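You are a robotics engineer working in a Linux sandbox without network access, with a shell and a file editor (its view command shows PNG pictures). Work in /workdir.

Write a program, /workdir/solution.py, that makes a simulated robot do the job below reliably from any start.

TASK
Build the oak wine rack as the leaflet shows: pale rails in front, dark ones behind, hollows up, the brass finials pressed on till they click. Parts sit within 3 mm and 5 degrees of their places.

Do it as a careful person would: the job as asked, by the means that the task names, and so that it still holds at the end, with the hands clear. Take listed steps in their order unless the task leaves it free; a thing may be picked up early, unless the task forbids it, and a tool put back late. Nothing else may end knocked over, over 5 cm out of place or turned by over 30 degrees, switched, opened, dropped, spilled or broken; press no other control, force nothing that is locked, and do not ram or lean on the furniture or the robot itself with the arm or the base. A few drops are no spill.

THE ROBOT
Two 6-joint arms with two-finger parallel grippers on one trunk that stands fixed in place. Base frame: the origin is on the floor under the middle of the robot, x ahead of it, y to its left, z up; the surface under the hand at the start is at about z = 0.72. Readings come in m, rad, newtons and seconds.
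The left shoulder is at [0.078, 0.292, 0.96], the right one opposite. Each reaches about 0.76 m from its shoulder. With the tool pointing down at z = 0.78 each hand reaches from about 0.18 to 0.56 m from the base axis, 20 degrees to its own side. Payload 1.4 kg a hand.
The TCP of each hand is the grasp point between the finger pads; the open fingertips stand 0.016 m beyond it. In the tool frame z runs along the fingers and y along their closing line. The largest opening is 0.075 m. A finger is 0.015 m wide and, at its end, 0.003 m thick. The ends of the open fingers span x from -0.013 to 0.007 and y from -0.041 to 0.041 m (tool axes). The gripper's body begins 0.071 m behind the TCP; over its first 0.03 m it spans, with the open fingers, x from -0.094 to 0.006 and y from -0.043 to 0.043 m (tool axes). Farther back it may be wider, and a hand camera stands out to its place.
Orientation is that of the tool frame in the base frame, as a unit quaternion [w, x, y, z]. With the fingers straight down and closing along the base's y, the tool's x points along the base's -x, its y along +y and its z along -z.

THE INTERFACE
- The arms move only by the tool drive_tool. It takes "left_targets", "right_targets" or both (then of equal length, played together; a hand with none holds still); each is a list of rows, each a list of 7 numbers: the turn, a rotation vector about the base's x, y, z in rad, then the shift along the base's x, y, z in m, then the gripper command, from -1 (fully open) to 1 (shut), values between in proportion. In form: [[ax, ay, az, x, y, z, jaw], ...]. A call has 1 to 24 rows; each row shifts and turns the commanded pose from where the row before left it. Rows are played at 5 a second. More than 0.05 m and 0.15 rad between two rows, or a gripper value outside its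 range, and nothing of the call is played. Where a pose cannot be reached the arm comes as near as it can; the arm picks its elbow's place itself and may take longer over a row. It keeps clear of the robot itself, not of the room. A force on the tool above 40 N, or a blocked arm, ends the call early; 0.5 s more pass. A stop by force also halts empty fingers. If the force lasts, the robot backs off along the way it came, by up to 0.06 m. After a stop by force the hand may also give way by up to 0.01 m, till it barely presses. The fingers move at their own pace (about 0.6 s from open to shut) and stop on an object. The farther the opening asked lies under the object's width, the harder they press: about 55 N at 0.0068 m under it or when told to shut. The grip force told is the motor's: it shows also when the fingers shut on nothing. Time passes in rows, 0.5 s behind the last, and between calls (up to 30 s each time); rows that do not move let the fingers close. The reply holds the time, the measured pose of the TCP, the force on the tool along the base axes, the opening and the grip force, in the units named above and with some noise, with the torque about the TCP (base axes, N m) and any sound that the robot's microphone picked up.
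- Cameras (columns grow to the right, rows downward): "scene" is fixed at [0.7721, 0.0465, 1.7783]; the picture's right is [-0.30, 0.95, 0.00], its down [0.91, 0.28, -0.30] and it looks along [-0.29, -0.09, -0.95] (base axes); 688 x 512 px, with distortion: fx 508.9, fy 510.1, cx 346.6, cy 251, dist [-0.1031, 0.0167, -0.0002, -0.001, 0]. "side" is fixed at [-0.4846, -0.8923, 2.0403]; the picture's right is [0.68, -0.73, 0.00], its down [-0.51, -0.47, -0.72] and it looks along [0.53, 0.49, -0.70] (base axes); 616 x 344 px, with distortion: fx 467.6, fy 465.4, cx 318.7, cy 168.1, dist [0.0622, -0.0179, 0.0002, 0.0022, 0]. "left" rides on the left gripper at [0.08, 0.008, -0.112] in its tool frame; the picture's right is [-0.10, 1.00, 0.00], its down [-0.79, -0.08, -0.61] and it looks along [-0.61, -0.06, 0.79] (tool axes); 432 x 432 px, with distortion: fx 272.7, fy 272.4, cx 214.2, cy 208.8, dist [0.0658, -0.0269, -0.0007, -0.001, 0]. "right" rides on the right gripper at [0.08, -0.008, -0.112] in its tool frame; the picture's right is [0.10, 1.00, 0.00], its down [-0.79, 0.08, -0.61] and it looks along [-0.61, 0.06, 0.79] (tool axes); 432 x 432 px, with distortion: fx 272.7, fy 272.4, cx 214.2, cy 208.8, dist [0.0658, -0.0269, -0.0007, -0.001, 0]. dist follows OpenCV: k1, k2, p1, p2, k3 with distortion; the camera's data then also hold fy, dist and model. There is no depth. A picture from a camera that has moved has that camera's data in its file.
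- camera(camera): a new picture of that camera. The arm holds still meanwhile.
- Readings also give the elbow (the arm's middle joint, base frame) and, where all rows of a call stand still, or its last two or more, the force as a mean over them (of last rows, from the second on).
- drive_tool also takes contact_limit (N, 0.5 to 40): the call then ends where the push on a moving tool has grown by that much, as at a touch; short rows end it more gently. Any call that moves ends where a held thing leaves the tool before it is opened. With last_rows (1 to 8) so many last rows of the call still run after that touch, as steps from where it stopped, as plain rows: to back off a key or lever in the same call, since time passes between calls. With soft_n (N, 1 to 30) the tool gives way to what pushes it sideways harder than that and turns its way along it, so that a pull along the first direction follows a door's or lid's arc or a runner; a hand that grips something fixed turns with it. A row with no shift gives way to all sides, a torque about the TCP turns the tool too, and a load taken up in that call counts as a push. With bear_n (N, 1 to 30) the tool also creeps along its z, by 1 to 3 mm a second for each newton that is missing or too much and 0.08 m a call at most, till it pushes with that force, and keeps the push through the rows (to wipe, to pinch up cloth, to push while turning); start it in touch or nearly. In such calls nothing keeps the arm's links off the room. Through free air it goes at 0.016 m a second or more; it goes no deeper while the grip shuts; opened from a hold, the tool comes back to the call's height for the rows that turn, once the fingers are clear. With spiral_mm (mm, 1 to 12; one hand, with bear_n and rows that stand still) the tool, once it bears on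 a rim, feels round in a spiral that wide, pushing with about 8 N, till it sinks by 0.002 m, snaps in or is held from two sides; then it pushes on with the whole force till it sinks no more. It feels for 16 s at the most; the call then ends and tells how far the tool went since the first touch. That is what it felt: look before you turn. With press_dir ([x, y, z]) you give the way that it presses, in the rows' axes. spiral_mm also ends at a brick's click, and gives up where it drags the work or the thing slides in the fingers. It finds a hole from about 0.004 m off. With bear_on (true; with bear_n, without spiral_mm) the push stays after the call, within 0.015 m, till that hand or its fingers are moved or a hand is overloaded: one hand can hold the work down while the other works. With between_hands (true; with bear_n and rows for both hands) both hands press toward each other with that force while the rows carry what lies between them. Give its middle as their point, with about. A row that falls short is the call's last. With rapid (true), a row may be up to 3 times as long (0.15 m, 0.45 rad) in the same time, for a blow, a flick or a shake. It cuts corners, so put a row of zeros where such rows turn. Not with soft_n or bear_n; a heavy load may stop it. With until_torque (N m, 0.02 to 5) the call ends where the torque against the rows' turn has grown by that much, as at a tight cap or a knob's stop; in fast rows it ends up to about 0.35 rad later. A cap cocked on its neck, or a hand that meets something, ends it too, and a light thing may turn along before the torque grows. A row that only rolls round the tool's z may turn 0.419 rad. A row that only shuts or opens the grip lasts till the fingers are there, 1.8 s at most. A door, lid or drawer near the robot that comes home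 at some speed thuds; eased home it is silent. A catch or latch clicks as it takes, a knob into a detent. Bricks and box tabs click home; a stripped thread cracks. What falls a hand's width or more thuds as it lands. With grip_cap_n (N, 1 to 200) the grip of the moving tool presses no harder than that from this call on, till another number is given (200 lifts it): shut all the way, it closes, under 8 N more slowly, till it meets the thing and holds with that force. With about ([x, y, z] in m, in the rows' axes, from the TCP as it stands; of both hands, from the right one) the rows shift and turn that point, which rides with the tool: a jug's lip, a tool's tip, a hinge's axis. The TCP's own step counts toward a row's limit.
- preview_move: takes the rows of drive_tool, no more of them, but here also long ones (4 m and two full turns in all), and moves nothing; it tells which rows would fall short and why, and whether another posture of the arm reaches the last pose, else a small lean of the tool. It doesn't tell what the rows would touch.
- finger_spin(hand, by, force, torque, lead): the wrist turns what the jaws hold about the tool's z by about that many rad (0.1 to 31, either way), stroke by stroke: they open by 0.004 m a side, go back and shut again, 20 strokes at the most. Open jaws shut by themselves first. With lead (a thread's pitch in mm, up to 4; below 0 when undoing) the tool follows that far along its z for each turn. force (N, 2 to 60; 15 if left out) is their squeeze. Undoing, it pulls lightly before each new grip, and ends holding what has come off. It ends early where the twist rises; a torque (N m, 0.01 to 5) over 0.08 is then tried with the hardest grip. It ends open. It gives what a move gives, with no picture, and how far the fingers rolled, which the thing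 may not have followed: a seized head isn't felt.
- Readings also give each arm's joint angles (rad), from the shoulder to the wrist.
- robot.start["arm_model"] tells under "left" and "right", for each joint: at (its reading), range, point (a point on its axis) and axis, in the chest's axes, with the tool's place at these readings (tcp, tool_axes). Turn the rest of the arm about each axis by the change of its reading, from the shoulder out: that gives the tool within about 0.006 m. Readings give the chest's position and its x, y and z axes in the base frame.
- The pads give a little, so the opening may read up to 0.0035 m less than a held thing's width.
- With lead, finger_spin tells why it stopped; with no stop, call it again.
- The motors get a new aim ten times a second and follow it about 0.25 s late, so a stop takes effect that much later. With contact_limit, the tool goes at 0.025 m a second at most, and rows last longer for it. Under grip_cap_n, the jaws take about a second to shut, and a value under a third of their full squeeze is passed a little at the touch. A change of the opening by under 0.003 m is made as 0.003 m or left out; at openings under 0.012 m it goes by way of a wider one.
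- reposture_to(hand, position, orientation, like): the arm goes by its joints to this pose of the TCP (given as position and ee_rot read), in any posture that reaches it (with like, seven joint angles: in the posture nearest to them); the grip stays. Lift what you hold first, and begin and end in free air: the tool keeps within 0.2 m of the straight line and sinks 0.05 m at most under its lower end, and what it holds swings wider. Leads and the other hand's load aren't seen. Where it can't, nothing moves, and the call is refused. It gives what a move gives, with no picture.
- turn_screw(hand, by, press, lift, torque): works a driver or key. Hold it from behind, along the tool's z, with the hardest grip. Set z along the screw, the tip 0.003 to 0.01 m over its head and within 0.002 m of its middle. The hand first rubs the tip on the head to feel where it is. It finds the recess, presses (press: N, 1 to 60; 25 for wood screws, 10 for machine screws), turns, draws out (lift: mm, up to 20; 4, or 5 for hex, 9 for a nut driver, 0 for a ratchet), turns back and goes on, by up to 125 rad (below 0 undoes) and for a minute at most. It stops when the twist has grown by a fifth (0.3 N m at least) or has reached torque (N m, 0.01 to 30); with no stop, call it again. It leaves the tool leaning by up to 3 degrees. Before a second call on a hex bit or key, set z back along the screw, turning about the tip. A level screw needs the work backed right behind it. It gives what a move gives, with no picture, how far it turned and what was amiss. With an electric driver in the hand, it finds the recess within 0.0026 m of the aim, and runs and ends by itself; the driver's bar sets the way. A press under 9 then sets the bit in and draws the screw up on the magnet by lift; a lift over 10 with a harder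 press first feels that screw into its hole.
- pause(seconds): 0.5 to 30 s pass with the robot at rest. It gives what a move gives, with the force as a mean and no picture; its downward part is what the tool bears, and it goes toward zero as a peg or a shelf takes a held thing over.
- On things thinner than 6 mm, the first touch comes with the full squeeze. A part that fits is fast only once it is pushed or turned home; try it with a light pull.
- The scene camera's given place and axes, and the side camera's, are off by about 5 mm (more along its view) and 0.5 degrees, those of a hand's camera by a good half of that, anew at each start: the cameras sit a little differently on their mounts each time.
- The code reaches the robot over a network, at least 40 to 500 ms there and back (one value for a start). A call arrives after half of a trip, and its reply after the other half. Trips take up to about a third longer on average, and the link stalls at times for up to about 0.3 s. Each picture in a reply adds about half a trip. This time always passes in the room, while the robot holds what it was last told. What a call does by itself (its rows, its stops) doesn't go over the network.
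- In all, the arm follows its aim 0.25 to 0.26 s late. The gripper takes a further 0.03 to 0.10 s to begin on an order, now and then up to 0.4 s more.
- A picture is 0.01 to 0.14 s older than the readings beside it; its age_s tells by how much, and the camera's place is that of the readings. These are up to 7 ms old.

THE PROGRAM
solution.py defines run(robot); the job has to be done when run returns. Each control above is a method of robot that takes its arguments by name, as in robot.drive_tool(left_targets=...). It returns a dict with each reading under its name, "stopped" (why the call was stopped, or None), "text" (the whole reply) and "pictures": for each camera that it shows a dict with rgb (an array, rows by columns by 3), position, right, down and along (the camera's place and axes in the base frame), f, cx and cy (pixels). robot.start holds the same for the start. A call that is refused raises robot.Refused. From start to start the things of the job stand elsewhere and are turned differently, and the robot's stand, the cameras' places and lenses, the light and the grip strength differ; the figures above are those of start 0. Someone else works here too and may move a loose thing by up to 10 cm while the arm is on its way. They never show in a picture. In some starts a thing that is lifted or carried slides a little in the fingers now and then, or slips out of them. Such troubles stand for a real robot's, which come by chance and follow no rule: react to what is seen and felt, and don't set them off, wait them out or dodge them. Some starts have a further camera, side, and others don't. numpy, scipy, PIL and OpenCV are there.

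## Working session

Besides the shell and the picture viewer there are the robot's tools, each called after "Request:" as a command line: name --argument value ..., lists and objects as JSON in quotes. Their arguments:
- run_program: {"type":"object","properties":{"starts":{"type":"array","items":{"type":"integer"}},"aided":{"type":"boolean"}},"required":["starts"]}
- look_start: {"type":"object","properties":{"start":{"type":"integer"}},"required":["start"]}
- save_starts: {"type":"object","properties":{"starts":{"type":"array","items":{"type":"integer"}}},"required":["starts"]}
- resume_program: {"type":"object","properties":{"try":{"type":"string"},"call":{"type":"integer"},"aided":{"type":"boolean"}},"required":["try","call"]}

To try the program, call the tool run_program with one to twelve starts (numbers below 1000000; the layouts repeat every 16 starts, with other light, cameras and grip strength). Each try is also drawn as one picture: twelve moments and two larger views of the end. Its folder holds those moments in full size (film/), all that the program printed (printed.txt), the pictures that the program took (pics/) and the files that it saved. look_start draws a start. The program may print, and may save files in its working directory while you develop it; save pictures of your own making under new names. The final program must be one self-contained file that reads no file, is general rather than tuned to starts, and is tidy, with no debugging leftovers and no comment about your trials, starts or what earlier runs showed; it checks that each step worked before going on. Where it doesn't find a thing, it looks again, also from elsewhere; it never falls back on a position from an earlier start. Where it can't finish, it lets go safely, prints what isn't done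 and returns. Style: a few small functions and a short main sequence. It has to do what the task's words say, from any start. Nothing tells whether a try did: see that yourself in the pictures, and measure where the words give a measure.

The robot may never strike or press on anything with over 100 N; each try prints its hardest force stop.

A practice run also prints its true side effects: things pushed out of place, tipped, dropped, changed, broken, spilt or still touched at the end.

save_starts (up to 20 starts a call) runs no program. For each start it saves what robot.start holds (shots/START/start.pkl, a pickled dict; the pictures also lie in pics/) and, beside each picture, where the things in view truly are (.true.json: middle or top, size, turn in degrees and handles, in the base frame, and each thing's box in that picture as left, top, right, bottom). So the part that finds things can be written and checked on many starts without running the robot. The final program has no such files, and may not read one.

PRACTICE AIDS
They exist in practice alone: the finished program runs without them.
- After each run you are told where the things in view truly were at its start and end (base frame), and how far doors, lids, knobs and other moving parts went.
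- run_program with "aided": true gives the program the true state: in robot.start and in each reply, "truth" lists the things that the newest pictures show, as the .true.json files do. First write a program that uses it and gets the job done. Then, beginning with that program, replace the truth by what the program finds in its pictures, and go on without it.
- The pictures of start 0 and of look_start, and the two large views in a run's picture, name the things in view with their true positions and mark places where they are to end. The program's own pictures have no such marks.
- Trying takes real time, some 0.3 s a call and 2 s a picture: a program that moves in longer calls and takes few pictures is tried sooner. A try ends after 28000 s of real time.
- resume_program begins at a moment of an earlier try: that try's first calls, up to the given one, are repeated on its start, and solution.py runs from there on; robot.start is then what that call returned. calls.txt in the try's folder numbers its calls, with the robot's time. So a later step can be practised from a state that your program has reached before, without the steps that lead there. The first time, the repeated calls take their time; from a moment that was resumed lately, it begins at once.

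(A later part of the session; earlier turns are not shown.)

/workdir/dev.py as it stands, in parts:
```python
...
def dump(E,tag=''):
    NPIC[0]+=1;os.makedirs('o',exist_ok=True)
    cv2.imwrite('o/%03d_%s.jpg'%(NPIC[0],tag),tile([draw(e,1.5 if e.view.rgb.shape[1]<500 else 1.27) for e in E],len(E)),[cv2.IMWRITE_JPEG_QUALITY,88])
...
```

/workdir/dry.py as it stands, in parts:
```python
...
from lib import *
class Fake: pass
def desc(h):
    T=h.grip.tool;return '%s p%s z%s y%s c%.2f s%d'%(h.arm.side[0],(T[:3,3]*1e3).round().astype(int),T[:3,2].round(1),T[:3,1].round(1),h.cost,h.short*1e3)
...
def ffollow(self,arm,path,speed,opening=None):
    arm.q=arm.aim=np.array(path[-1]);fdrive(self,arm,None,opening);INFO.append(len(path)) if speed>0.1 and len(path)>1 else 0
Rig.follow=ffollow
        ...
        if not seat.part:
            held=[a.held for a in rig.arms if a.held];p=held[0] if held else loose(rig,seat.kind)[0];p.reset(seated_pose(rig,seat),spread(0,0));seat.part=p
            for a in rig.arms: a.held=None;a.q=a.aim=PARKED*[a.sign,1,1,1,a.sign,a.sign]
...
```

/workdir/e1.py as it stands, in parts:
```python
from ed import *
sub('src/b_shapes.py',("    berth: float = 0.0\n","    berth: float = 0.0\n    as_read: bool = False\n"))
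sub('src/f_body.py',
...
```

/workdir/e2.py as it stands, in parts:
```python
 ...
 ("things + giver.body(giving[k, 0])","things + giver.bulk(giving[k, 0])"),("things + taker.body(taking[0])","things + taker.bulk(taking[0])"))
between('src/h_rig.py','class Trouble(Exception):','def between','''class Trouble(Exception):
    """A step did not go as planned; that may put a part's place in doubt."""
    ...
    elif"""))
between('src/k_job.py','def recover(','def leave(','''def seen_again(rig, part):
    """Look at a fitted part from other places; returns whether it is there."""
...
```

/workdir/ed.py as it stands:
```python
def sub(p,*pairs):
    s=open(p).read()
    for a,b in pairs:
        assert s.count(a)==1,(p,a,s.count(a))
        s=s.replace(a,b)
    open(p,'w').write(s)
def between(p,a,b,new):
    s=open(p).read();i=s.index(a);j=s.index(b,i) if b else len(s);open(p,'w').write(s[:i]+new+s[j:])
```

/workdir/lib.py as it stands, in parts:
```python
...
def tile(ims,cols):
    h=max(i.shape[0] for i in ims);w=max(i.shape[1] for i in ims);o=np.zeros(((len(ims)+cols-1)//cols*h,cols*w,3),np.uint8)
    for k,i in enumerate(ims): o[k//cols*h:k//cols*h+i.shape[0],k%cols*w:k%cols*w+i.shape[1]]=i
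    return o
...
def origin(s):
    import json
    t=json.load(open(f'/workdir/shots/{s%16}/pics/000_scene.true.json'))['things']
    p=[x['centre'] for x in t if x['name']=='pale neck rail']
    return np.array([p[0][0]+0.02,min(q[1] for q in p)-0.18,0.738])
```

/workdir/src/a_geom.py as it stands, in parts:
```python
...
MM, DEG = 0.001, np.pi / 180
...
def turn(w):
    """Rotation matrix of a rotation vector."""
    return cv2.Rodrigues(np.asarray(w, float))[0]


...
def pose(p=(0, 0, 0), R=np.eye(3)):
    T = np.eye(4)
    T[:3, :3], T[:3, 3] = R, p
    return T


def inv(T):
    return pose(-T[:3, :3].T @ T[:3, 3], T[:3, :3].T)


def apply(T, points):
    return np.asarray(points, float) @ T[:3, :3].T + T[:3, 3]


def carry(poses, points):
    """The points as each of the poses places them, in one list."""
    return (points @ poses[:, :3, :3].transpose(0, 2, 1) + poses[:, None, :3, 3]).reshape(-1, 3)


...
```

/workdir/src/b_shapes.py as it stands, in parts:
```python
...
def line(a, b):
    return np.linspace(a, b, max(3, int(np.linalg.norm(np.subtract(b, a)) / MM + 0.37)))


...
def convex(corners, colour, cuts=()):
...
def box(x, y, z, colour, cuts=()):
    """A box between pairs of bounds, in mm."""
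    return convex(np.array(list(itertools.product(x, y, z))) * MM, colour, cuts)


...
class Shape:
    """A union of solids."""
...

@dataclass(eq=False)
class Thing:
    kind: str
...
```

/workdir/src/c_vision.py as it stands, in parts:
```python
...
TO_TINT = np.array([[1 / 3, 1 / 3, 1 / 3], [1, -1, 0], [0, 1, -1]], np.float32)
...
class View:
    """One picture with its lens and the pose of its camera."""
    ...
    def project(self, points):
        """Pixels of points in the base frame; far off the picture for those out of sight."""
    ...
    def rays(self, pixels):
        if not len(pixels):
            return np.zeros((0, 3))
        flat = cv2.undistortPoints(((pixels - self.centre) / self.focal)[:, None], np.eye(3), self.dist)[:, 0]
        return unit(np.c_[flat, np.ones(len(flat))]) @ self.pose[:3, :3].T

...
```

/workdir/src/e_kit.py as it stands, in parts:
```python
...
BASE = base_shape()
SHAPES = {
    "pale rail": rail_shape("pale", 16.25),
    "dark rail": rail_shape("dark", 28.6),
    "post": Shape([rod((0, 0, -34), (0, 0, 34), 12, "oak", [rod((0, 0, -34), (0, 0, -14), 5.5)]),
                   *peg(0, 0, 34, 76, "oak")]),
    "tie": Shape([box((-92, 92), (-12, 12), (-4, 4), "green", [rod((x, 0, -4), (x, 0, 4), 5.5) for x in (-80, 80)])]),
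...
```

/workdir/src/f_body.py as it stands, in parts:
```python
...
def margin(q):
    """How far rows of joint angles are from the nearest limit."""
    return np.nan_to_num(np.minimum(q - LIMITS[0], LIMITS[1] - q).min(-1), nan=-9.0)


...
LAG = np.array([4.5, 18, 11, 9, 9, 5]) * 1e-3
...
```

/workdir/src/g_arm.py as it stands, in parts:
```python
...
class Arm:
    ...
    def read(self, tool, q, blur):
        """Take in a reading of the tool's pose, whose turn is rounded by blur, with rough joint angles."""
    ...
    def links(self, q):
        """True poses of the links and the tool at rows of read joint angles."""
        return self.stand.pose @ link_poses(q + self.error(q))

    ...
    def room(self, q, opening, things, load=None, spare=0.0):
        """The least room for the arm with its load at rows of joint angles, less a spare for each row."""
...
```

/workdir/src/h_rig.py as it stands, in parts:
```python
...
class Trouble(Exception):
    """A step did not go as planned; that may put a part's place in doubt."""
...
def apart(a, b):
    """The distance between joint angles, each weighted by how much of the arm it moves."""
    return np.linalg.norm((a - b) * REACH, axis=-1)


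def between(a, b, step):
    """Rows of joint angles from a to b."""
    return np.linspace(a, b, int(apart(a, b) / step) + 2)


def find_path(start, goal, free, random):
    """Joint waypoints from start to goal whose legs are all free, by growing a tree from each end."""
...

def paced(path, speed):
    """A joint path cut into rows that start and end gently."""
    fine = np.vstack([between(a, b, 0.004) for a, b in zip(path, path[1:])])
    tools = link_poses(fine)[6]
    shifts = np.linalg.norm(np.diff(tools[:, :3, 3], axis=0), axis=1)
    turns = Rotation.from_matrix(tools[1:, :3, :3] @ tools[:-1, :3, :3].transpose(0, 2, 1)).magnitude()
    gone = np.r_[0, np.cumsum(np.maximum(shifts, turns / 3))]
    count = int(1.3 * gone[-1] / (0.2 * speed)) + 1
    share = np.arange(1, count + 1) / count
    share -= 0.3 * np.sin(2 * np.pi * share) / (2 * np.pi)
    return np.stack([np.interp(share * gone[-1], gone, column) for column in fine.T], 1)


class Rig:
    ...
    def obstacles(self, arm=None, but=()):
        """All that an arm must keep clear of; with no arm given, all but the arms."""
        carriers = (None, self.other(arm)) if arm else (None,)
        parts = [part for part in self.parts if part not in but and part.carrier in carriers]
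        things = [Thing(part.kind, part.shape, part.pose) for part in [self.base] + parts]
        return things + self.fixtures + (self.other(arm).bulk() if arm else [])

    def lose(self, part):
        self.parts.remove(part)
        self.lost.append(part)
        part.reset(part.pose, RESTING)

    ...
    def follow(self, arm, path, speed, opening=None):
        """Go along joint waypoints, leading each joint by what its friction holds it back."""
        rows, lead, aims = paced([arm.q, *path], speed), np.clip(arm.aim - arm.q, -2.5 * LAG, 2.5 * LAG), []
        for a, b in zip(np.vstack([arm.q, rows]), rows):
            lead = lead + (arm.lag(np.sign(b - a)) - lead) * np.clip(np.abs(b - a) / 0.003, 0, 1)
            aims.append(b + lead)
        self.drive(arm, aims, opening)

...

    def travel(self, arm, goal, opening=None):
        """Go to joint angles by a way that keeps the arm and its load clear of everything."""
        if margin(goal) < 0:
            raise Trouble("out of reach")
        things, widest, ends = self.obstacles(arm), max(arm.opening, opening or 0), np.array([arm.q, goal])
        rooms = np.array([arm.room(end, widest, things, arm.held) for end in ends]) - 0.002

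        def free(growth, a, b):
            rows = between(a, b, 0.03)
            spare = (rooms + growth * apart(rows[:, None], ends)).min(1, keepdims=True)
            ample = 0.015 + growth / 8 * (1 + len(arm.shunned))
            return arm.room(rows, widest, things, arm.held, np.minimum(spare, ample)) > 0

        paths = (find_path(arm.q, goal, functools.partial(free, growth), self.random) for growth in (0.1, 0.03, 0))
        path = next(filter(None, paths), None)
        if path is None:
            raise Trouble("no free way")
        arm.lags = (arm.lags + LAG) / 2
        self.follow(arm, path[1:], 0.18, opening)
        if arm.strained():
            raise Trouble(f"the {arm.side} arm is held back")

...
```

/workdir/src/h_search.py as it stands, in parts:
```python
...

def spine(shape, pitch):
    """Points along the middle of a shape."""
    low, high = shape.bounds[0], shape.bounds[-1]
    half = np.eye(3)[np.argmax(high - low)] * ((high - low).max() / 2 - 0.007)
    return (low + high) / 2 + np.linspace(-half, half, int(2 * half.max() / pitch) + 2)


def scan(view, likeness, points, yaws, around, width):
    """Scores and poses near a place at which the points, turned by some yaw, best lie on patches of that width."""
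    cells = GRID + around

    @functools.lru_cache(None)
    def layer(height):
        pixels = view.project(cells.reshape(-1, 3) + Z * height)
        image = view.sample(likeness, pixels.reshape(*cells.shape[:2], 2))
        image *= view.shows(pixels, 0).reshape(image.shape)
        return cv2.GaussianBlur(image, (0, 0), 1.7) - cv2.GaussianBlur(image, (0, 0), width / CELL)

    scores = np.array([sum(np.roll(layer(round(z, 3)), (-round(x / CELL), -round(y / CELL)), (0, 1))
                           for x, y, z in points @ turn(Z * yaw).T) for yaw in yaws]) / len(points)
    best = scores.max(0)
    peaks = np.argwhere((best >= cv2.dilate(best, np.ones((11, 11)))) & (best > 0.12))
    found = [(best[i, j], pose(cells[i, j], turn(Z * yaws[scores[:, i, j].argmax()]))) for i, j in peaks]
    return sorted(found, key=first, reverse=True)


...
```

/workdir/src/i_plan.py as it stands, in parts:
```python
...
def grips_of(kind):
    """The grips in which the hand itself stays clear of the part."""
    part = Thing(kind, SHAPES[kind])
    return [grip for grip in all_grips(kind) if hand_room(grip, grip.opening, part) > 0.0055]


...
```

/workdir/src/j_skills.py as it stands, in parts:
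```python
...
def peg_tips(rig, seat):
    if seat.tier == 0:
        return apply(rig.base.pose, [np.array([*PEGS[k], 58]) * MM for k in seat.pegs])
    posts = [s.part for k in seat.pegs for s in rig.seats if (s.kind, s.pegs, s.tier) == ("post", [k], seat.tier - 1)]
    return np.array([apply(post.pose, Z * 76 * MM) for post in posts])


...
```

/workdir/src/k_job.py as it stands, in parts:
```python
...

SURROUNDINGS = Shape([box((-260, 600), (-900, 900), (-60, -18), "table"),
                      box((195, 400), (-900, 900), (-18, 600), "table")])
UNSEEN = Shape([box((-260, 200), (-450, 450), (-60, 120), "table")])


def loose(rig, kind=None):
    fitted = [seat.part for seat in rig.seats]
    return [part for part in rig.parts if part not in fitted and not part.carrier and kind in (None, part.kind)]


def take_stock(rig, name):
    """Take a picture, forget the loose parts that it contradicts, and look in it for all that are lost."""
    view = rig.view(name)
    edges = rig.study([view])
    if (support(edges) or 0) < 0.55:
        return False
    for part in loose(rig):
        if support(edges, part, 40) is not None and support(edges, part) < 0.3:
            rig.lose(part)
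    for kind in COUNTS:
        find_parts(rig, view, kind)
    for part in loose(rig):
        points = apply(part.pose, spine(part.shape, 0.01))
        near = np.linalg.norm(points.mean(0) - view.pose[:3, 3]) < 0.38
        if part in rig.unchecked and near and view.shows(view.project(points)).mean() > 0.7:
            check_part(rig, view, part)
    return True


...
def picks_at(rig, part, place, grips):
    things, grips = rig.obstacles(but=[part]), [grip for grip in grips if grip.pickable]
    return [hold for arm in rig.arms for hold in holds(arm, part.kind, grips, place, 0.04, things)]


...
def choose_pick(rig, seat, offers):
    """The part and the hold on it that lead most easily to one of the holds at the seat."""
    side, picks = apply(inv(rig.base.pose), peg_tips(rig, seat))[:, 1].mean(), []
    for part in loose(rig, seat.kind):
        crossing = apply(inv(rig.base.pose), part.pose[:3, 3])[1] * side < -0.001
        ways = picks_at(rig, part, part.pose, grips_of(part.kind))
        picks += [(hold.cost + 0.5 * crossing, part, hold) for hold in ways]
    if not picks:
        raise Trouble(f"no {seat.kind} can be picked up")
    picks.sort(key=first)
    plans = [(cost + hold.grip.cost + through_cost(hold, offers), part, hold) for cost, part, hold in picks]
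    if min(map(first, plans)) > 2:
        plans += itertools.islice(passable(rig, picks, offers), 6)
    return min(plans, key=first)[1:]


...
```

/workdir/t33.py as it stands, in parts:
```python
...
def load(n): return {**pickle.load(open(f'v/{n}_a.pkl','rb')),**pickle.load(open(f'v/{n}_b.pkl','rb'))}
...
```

View /workdir/v/a.jpg

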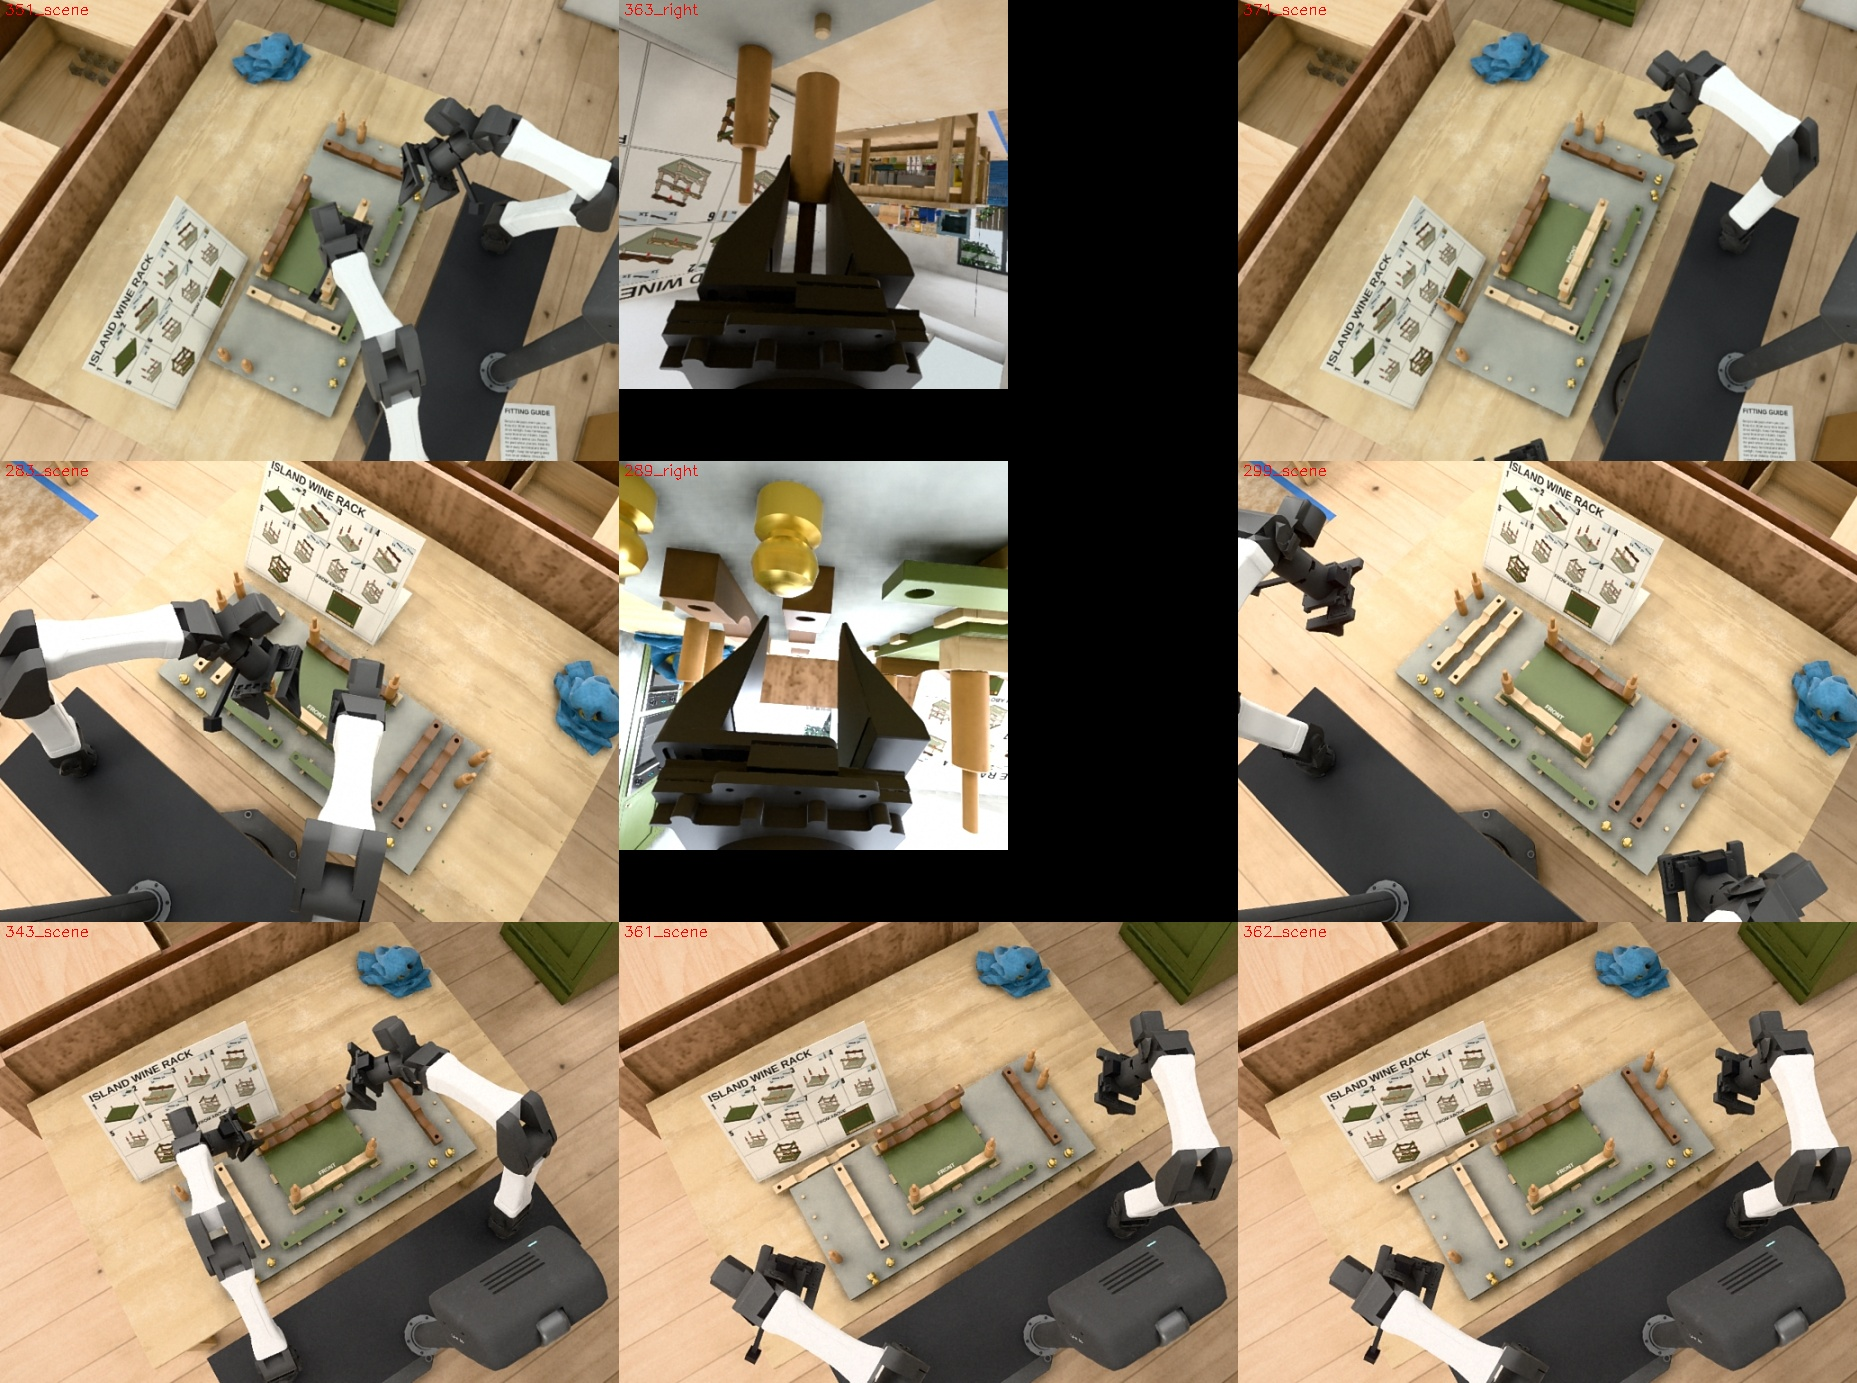

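```bash
cd /workdir && cat > t38.py <<'E'
from lib import *
from scipy.optimize import least_squares
import json
ims=[]
for s in range(16):
    st=pickle.load(open(f'shots/{s}/start.pkl','rb'));v=View(st['pictures']['scene']);O=origin(s)
    t=np.log(v.rgb+np.float32(12))@TO_TINT.T
    m=((t[...,0]>5.0)&(np.abs(t[...,2])<0.15)&(np.abs(t[...,1])<0.09)).astype(np.uint8)
    roi=np.zeros_like(m);P=np.array(list(itertools.product((0.128,0.42),(-0.62,0.62),(-0.018,))))+O;P=np.vstack([P,np.array(list(itertools.product((0.2,0.42),(-0.62,0.62),(0.25,))))+O])
    cv2.fillConvexPoly(roi,cv2.convexHull(v.project(P).astype(np.int32)),1);m=cv2.morphologyEx(m*roi,cv2.MORPH_CLOSE,np.ones((7,7)));m=cv2.morphologyEx(m,cv2.MORPH_OPEN,np.ones((5,5)))
    c=max(cv2.findContours(m,0,1)[0],key=cv2.contourArea);h=cv2.convexHull(c)
    q=cv2.approxPolyN(h,4)[0].astype(float) if hasattr(cv2,'approxPolyN') else cv2.approxPolyDP(h,8,True)[:,0].astype(float)
    r=v.rays(q);e=v.pose[:3,3];g=e+r*((0.72-e[2])/r[:,2])[:,None]-O
    k=np.argsort(g[:,0]);lo=k[:2][np.argsort(g[k[:2],1])];hi=k[2:][np.argsort(g[k[2:],1])]
    def cs(p):
        x,y,yaw,tilt,w,l=p;R=turn(Z*yaw);return np.array([[0,-w/2,0],[0,w/2,0],[l*np.sin(tilt),-w/2,l*np.cos(tilt)],[l*np.sin(tilt),w/2,l*np.cos(tilt)]])@R.T+[x,y,-0.018]+O
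    f=least_squares(lambda p:(v.project(cs(p))-q[np.r_[lo,hi][:4]]).ravel(),[.15,0,0,.5,.35,.25]) if len(q)==4 else None
    if f: print(s,O[:2],'foot',(f.x[:2]*1e3).round(),'yaw %.0f lean %.0f'%tuple(f.x[2:4]/DEG),(f.x[4:]*1e3).round(),'res %.1f'%np.abs(f.fun).max())
    im=v.rgb[...,::-1].copy();cv2.polylines(im,[q.astype(np.int32)],True,(0,0,255),2);ims.append(cv2.resize(im,(400,298),interpolation=cv2.INTER_AREA))
cv2.imwrite('v/a.jpg',tile(ims,4))
E
python3 t38.py
```

```text
0 [ 0.47 -0.09] foot [234. 213.] yaw -8 lean 30 [421. 330.] res 1.6
1 [ 0.52 -0.04] foot [250. 194.] yaw -16 lean 30 [434. 307.] res 4.4
2 [0.57 0.01] foot [228. 150.] yaw -17 lean 29 [420. 313.] res 0.7
3 [ 0.52 -0.14] foot [219. 213.] yaw -9 lean 29 [424. 312.] res 0.7
4 [ 0.47 -0.09] foot [231. 227.] yaw -7 lean 38 [453. 260.] res 5.2
5 [ 0.47 -0.14] foot [156. 356.] yaw -0 lean 53 [560. 233.] res 8.2
6 [0.52 0.01] foot [151. 319.] yaw 9 lean 97 [676. 459.] res 29.2
7 [0.47 0.06] foot [180. 152.] yaw -11 lean 30 [440. 329.] res 7.4
8 [ 0.52 -0.09] foot [222. 279.] yaw -15 lean 26 [440. 313.] res 9.6
9 [ 0.47 -0.04] foot [222. 185.] yaw -1 lean 28 [416. 299.] res 2.6
10 [ 0.47 -0.09] foot [218. 169.] yaw 6 lean 28 [432. 315.] res 2.8
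11 [0.57 0.01] foot [244. 151.] yaw 14 lean 33 [443. 302.] res 5.3
12 [0.47 0.06] foot [188. 121.] yaw 0 lean 30 [434. 306.] res 4.0
13 [0.52 0.06] foot [187. 186.] yaw -7 lean 33 [421. 274.] res 4.1
14 [0.42 0.01] foot [215. 152.] yaw -5 lean 32 [450. 303.] res 5.5
15 [ 0.47 -0.04] foot [153. 236.] yaw -4 lean 30 [420. 316.] res 1.1
```

View /workdir/v/a.jpg

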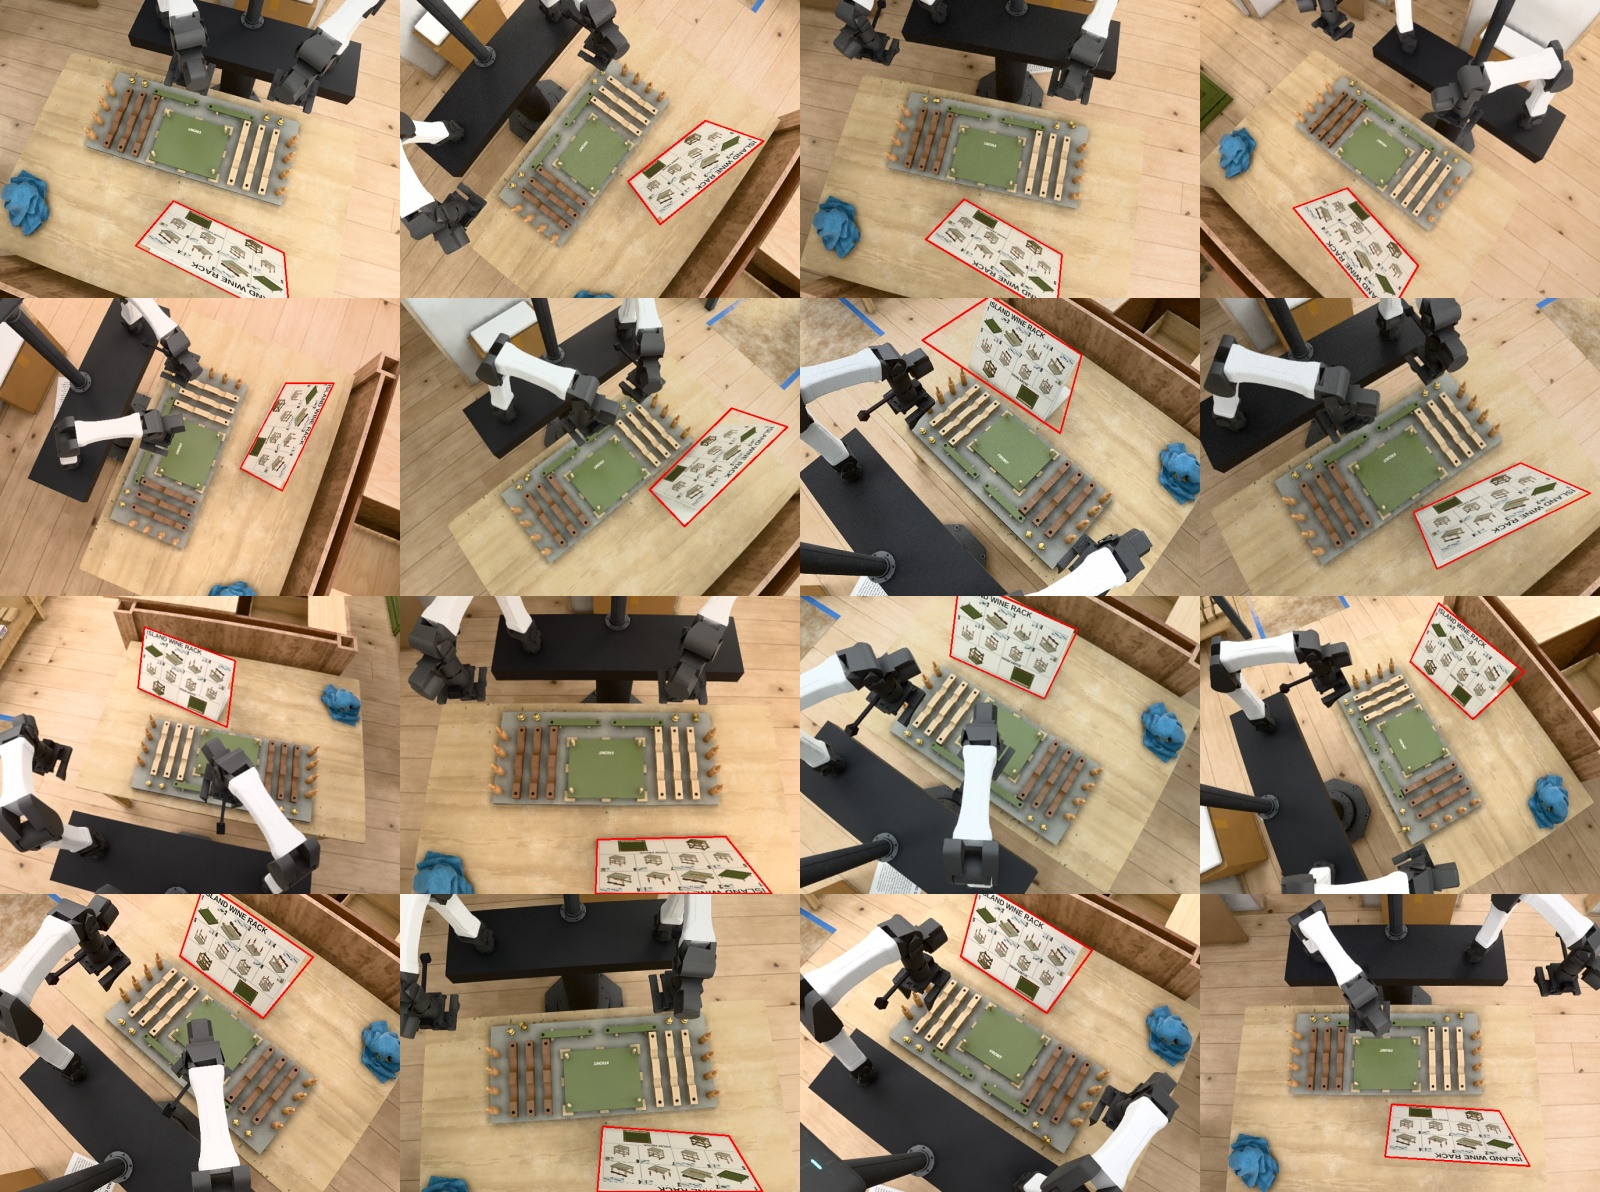

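```bash
cd /workdir && python3 - <<'E'
from ed import *
sub('src/h_rig.py',('''def paced(''','''def improve(path, free, hazard, random):
    """Bend a joint path bit by bit so that it stays free and gathers less hazard on its way."""
    def cost(*points):
        return sum(apart(a, b) * hazard(np.linspace(a, b, 9)[1::2]).mean() for a, b in zip(points, points[1:]))

    for longest, size in ((1.0, 0.25), (0.4, 0.12), (0.25, 0.06)):
        path = [point for a, b in zip(path, path[1:]) for point in between(a, b, longest)[:-1]] + path[-1:]
        for k in random.permutation(list(range(1, len(path) - 1)) * 40):
            a, old, b = path[k - 1:k + 2]
            new = old + ((a + b) / 2 - old) * random.uniform() ** 2 + random.normal(size=6) * size * random.uniform()
            if margin(new) > 0.1 and cost(a, new, b) < cost(a, old, b) and free(a, new) and free(new, b):
                path[k] = new
    return path


def paced('''),
('''    def travel(self, arm, goal, opening=None):
        """Go to joint angles by a way that keeps the arm and its load clear of everything."""
        if margin(goal) < 0:
            raise Trouble("out of reach")
        things, widest, ends = self.obstacles(arm), max(arm.opening, opening or 0), np.array([arm.q, goal])
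        rooms = np.array([arm.room(end, widest, things, arm.held) for end in ends]) - 0.002
''','''    def hazard(self, shape, poses):
        """How bad a fall would be from each pose: high up, near the mat's edge, into the rack, onto what can tip."""
        to_base, points = inv(self.base.pose), spine(shape, 0.08)
        points = carry(to_base @ poses, points).reshape(len(poses), -1, 3)
        level = points[..., :2]
        outside = np.linalg.norm(np.maximum(np.abs(level - [-0.03, 0]) - [0.1, 0.28], 0), axis=2)
        inside = np.clip(([0.1, 0.15] - np.abs(level)).min(2) / 0.04, 0, 1) * (points.shape[1] < 3)
        tippy = [apply(to_base, part.pose[:3, 3])[:2] for part in self.loose() if part.kind in ("post", "finial")]
        crowded = sum(np.exp(-((level - spot) ** 2).sum(2) / 0.05 ** 2) for spot in tippy)
        return ((0.5 + points[..., 2] / 0.1) * (1 + outside / 0.05 + inside + crowded)).mean(1)

    def plan(self, arm, goal, opening):
        """Joint waypoints that keep the arm and its load clear of everything, and the load low over the mat."""
        things, ends, load = self.obstacles(arm), np.array([arm.q, goal]), arm.held
        rooms = np.array([arm.room(end, opening, things, load) for end in ends]) - 0.002
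'''),
('''            return arm.room(rows, widest, things, arm.held, np.minimum(spare, ample)) > 0

        paths = (find_path(arm.q, goal, functools.partial(free, growth), self.random) for growth in (0.1, 0.03, 0))
        path = next(filter(None, paths), None)
        if path is None:
            raise Trouble("no free way")
        arm.lags = (arm.lags + LAG) / 2
        self.follow(arm, path[1:], 0.18, opening)
''','''            return arm.room(rows, opening, things, load, np.minimum(spare, ample)) > 0

        def hazard(rows):
            return self.hazard(load.shape, arm.links(rows)[6] @ load.local)

        for clear in (functools.partial(free, growth) for growth in (0.1, 0.03, 0)):
            if path := find_path(arm.q, goal, clear, self.random):
                return improve(path, clear, hazard, self.random) if load else path
        raise Trouble("no free way")

    def travel(self, arm, goal, opening=None):
        """Go to joint angles, gently with a load."""
        if margin(goal) < 0:
            raise Trouble("out of reach")
        path = self.plan(arm, goal, max(arm.opening, opening or 0))
        arm.lags = (arm.lags + LAG) / 2
        self.follow(arm, path[1:], 0.1 if arm.held else 0.18, opening)
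'''),
('''    def lose(self, part):''','''    def loose(self, kind=None):
        """The known parts that are neither held nor fitted."""
        fitted = [seat.part for seat in self.seats]
        return [part for part in self.parts if part not in fitted and not part.carrier and kind in (None, part.kind)]

    def lose(self, part):'''))
s=open('src/k_job.py').read()
i=s.index('def loose(');j=s.index('def take_stock');s=s[:i]+s[j:]
s=s.replace('loose(rig, seat.kind)','rig.loose(seat.kind)').replace('loose(rig)','rig.loose()')
i=s.index('SURROUNDINGS =');j=s.index('UNSEEN =')
s=s[:i]+'''LEAFLET = convex(np.array([(x, y, z) for x, z in ((135, -18), (500, -18), (500, 600)) for y in (-900, 900)]) * MM, "table")
SURROUNDINGS = Shape([box((-260, 600), (-900, 900), (-60, -18), "table"), LEAFLET])
'''+s[j:]
open('src/k_job.py','w').write(s)
s=open('src/h_search.py').read();i=s.index('def spine(');j=s.index('def scan(');sp=s[i:j];open('src/h_search.py','w').write(s[:i]+s[j:])
sub('src/b_shapes.py',('@dataclass(eq=False)\nclass Thing',sp+'@dataclass(eq=False)\nclass Thing'))
sub('src/k_job.py',('''    side, picks = apply(inv(rig.base.pose), peg_tips(rig, seat))[:, 1].mean(), []
''','''    goal, picks = peg_tips(rig, seat).mean(0), []
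'''),('''        crossing = apply(inv(rig.base.pose), part.pose[:3, 3])[1] * side < -0.001
        ways = picks_at(rig, part, part.pose, grips_of(part.kind))
        picks += [(hold.cost + 0.5 * crossing, part, hold) for hold in ways]
''','''        far = np.linalg.norm((part.pose[:3, 3] - goal)[:2])
        picks += [(hold.cost + 5 * far, part, hold) for hold in picks_at(rig, part, part.pose, grips_of(part.kind))]
'''),('''    if min(map(first, plans)) > 2:''','''    if min(map(first, plans)) > picks[0][0] + 1.6:'''))
sub('dry.py',('loose(rig,seat.kind)','rig.loose(seat.kind)'),('''    arm.q=arm.aim=np.array(path[-1]);''','''    if arm.held and speed>0.09: rows=paced([arm.q,*path],speed);PATHS.append((arm.held.kind,inv(self.base.pose)@arm.links(rows)[6]@arm.held.local,[(p.kind,inv(self.base.pose)@p.pose) for p in self.parts if p is not arm.held]));INFO.append('T%d/%.0f'%(len(rows),self.hazard(arm.held.shape,arm.links(rows)[6]@arm.held.local).sum()))
    arm.q=arm.aim=np.array(path[-1]);'''),('class Fake: pass','class Fake: pass\nPATHS=[]'))
open('dry.py','a').write('''    pickle.dump(PATHS,open(f'v/paths{s}.pkl','wb'));PATHS.clear()
''')
E
cat > t39.py <<'E'
# draw carry paths: top view and side (x-z / y-z)
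from lib import *
ims=[]
for kind,T,others in pickle.load(open(f'v/paths{sys.argv[1]}.pkl','rb'))[int(sys.argv[2]):int(sys.argv[3])]:
    im=np.full((330,360,3),255,np.uint8)
    top=lambda p:np.c_[180-p[:,1]*420,205-p[:,0]*420].astype(np.int32)
    side=lambda p:np.c_[180-p[:,1]*420,125-p[:,2]*380].astype(np.int32)
    for f in top,side:
        for so in BASE.solids[:2]: cv2.polylines(im,[cv2.convexHull(f(so.corners))],True,(150,150,150),1)
        for k,P in others: cv2.fillConvexPoly(im,cv2.convexHull(f(apply(P,SHAPES[k].bounds))),(200,220,200))
        for i,P in enumerate(T[::2]):
            c=(int(255*(1-2*i/len(T))),0,int(510*i/len(T)));pts=f(apply(P,spine(SHAPES[kind],1)));cv2.line(im,tuple(pts[0].tolist()),tuple(pts[-1].tolist()),c,1);cv2.circle(im,tuple(pts.mean(0).astype(int).tolist()),1,c,-1)
    cv2.putText(im,'%s %d'%(kind,len(T)),(2,322),0,0.45,(0,0,0),1);cv2.rectangle(im,(0,0),(359,329),(0,0,0),1);ims.append(im)
cv2.imwrite('v/a.jpg',tile(ims,5))
E
(timeout 570 python3 dry.py v 15 > v/dry_a.txt 2>&1 &); timeout 570 python3 dry.py v 2 > v/dry_b.txt 2>&1; cut -c1-200 v/dry_a.txt | sed 's/ p\[[^]]*\] z\[[^]]*\] y\[[^]]*\]//g'
```

```text
== 15 [ 0.47 -0.04  0.74]
0 dark rail [0, 1] G r c0.42 s0 P c0.80 s0 J3 -0.68 T40/61 2 cams2 6s
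1 pale rail [2, 3] G l c0.43 s0 P c0.43 s0 J3 -0.44 T35/53 cams2 4s
2 post [0] 2 G l c0.06 s0 P c0.01 s0 J3 -0.32 T24/51 cams2 11s
3 post [1] 2 3 G r c0.01 s0 P c0.00 s0 J3 -0.35 T17/39 cams2 10s
4 post [2] 2 3 G l c0.00 s0 P c0.00 s0 J3 -0.04 T19/41 cams2 10s
5 post [3] 2 2 G r c0.00 s0 P c0.01 s0 J3 0.35 T19/42 cams2 8s
6 dark rail [0, 1] 3 G r c0.34 s0 T37/78 2 G l c0.55 s0 P c0.10 s0 J3 -0.45 T24/47 cams2 11s
7 pale rail [2, 3] 3 G l c0.48 s0 P c0.06 s0 J3 -0.09 T39/93 cams2 4s
8 post [0] 2 G l c0.06 s0 P c0.01 s0 J3 -0.30 T27/68 cams2 9s
9 post [1] 2 G r c0.00 s0 P c0.00 s0 J3 -0.35 T25/63 cams2 5s
10 post [2] 2 2 G l c0.00 s0 P c0.01 s0 J3 -0.08 T23/56 cams2 4s
11 post [3] 2 3 G r c0.00 s0 P c0.01 s0 J3 0.13 T25/62 cams2 3s
12 dark rail [0, 1] 3 G r c0.42 s0 T45/143 4 G l c0.52 s0 2 P c0.42 s0 J3 0.12 T28/106 cams2 12s
13 pale rail [2, 3] 4 G l c0.42 s0 P c0.12 s0 J3 -0.21 T44/124 2 cams2 6s
14 tie [0, 2] 2 4 G l c0.54 s0 P c0.04 s0 J3 0.06 T46/149 cams2 6s
15 tie [1, 3] 2 4 G r c0.57 s0 P c0.03 s0 J3 0.27 T46/151 cams2 5s
16 finial [0] 2 2 G l c0.44 s0 P c0.10 s0 J3 -0.54 T48/98 cams2 press l give [  0  -6  -5 -12   3   0] z[ 0.7  0.  -0.7] WEAK 11s
```

```bash
cd /workdir && sleep 20; tail -3 v/dry_a.txt | cut -c1-200; cut -c1-250 v/dry_b.txt | sed 's/ p\[[^]]*\] z\[[^]]*\] y\[[^]]*\]//g'; python3 t39.py 15 0 20
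```

```text
17 finial [1] 2 2 G r p[6 0 7] z[-0.6  0.  -0.8] y[-0. -1. -0.] c0.45 s0 P c0.06 s0 J3 -0.35 T33/90 cams2 press r give [  0  -6  -4 -10   0   0] z[ 0.5  0.2 -0.8] 9s
18 finial [2] G l p[4 0 8] z[-0.4  0.  -0.9] y[-0. -1. -0.] c0.36 s0 P c0.10 s0 J3 -0.15 T36/84 2 cams2 press l give [ 0 -5 -3 -3  0  0] z[ 0.3 -0.2 -1. ] 2 7s
19 finial [3] 2 G r p[4 0 8] z[-0.4  0.  -0.9] y[-0. -1. -0.] c0.36 s0 P c0.05 s0 J3 0.04 T30/77 cams2 press r give [ 0 -4 -3 -3  0  0] z[ 0.3  0.1 -1. ] 2 5s
== 2 [0.57 0.01 0.74]
0 dark rail [0, 1] 2 G r c0.27 s0 T42/65 2 G l c0.83 s0 P c0.73 s30 J3 -0.32 T17/25 cams2 11s
1 pale rail [2, 3] 2 G l c0.42 s0 P c0.46 s0 J3 -0.25 T36/55 2 cams2 4s
2 post [0] 2 2 G l c0.11 s0 P c0.00 s0 J3 -0.20 T36/84 cams2 9s
3 post [1] G r c0.11 s0 P c0.01 s0 J3 -0.48 T35/81 cams2 8s
4 post [2] 2 G l c0.01 s0 P c0.01 s0 J3 -0.25 T20/43 cams2 6s
5 post [3] 2 3 G r c0.01 s0 P c0.01 s0 J3 -0.31 T17/37 cams2 6s
6 dark rail [0, 1] 3 G r c0.26 s0 T46/107 3 G l c0.17 s0 P c0.07 s0 J3 -0.35 T26/64 cams2 13s
7 pale rail [2, 3] 3 G l c0.42 s0 P c0.13 s0 J3 -0.39 T37/83 2 cams2 4s
8 post [0] 2 3 G l c0.04 s0 P c0.00 s0 J3 -0.37 T21/56 cams2 4s
9 post [1] 2 G r c0.04 s0 P c0.01 s0 J3 -0.42 T23/74 cams2 3s
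10 post [2] 4 G l c0.01 s0 P c0.01 s0 J3 -0.27 T20/48 cams2 3s
11 post [3] 2 2 G r c0.01 s0 P c0.01 s0 J3 -0.32 T21/52 cams2 3s
12 dark rail [0, 1] 3 G r c0.25 s0 T52/157 2 G l c0.19 s0 P c0.09 s0 J3 -0.47 T22/74 cams2 11s
13 pale rail [2, 3] 4 G l c0.24 s0 P c0.19 s0 J3 -0.31 T43/127 cams2 5s
14 tie [0, 2] 6 G l c0.57 s0 P c0.03 s0 J3 -0.28 T45/122 cams2 7s
15 tie [1, 3] 2 3 G r c0.56 s0 P c0.03 s0 J3 -0.34 T48/135 cams2 5s
16 finial [0] 2 3 G l c0.42 s0 P c0.07 s0 J3 -0.53 T36/81 cams2 press l give [  0  -7  -5 -13  -8   0] z[ 0.3 -0.9 -0.2] WEAK 2 10s
17 finial [1] 2 G r c0.43 s0 P c0.15 s0 J3 -0.58 T38/86 cams2 press r give [  0  -7  -5 -13  -7   0] z[ 0.8 -0.6 -0.2] WEAK 2 8s
18 finial [2] 2 G l c0.33 s0 P c0.06 s0 J3 -0.32 T32/77 cams2 press l give [ 0 -6 -4 -7  0  0] z[ 0.4 -0.1 -0.9] 6s
19 finial [3] G r c0.33 s0 P c0.06 s0 J3 -0.38 T33/75 cams2 press r give [ 0 -6 -4 -7  0  0] z[ 0.4  0.1 -0.9] 4s
```

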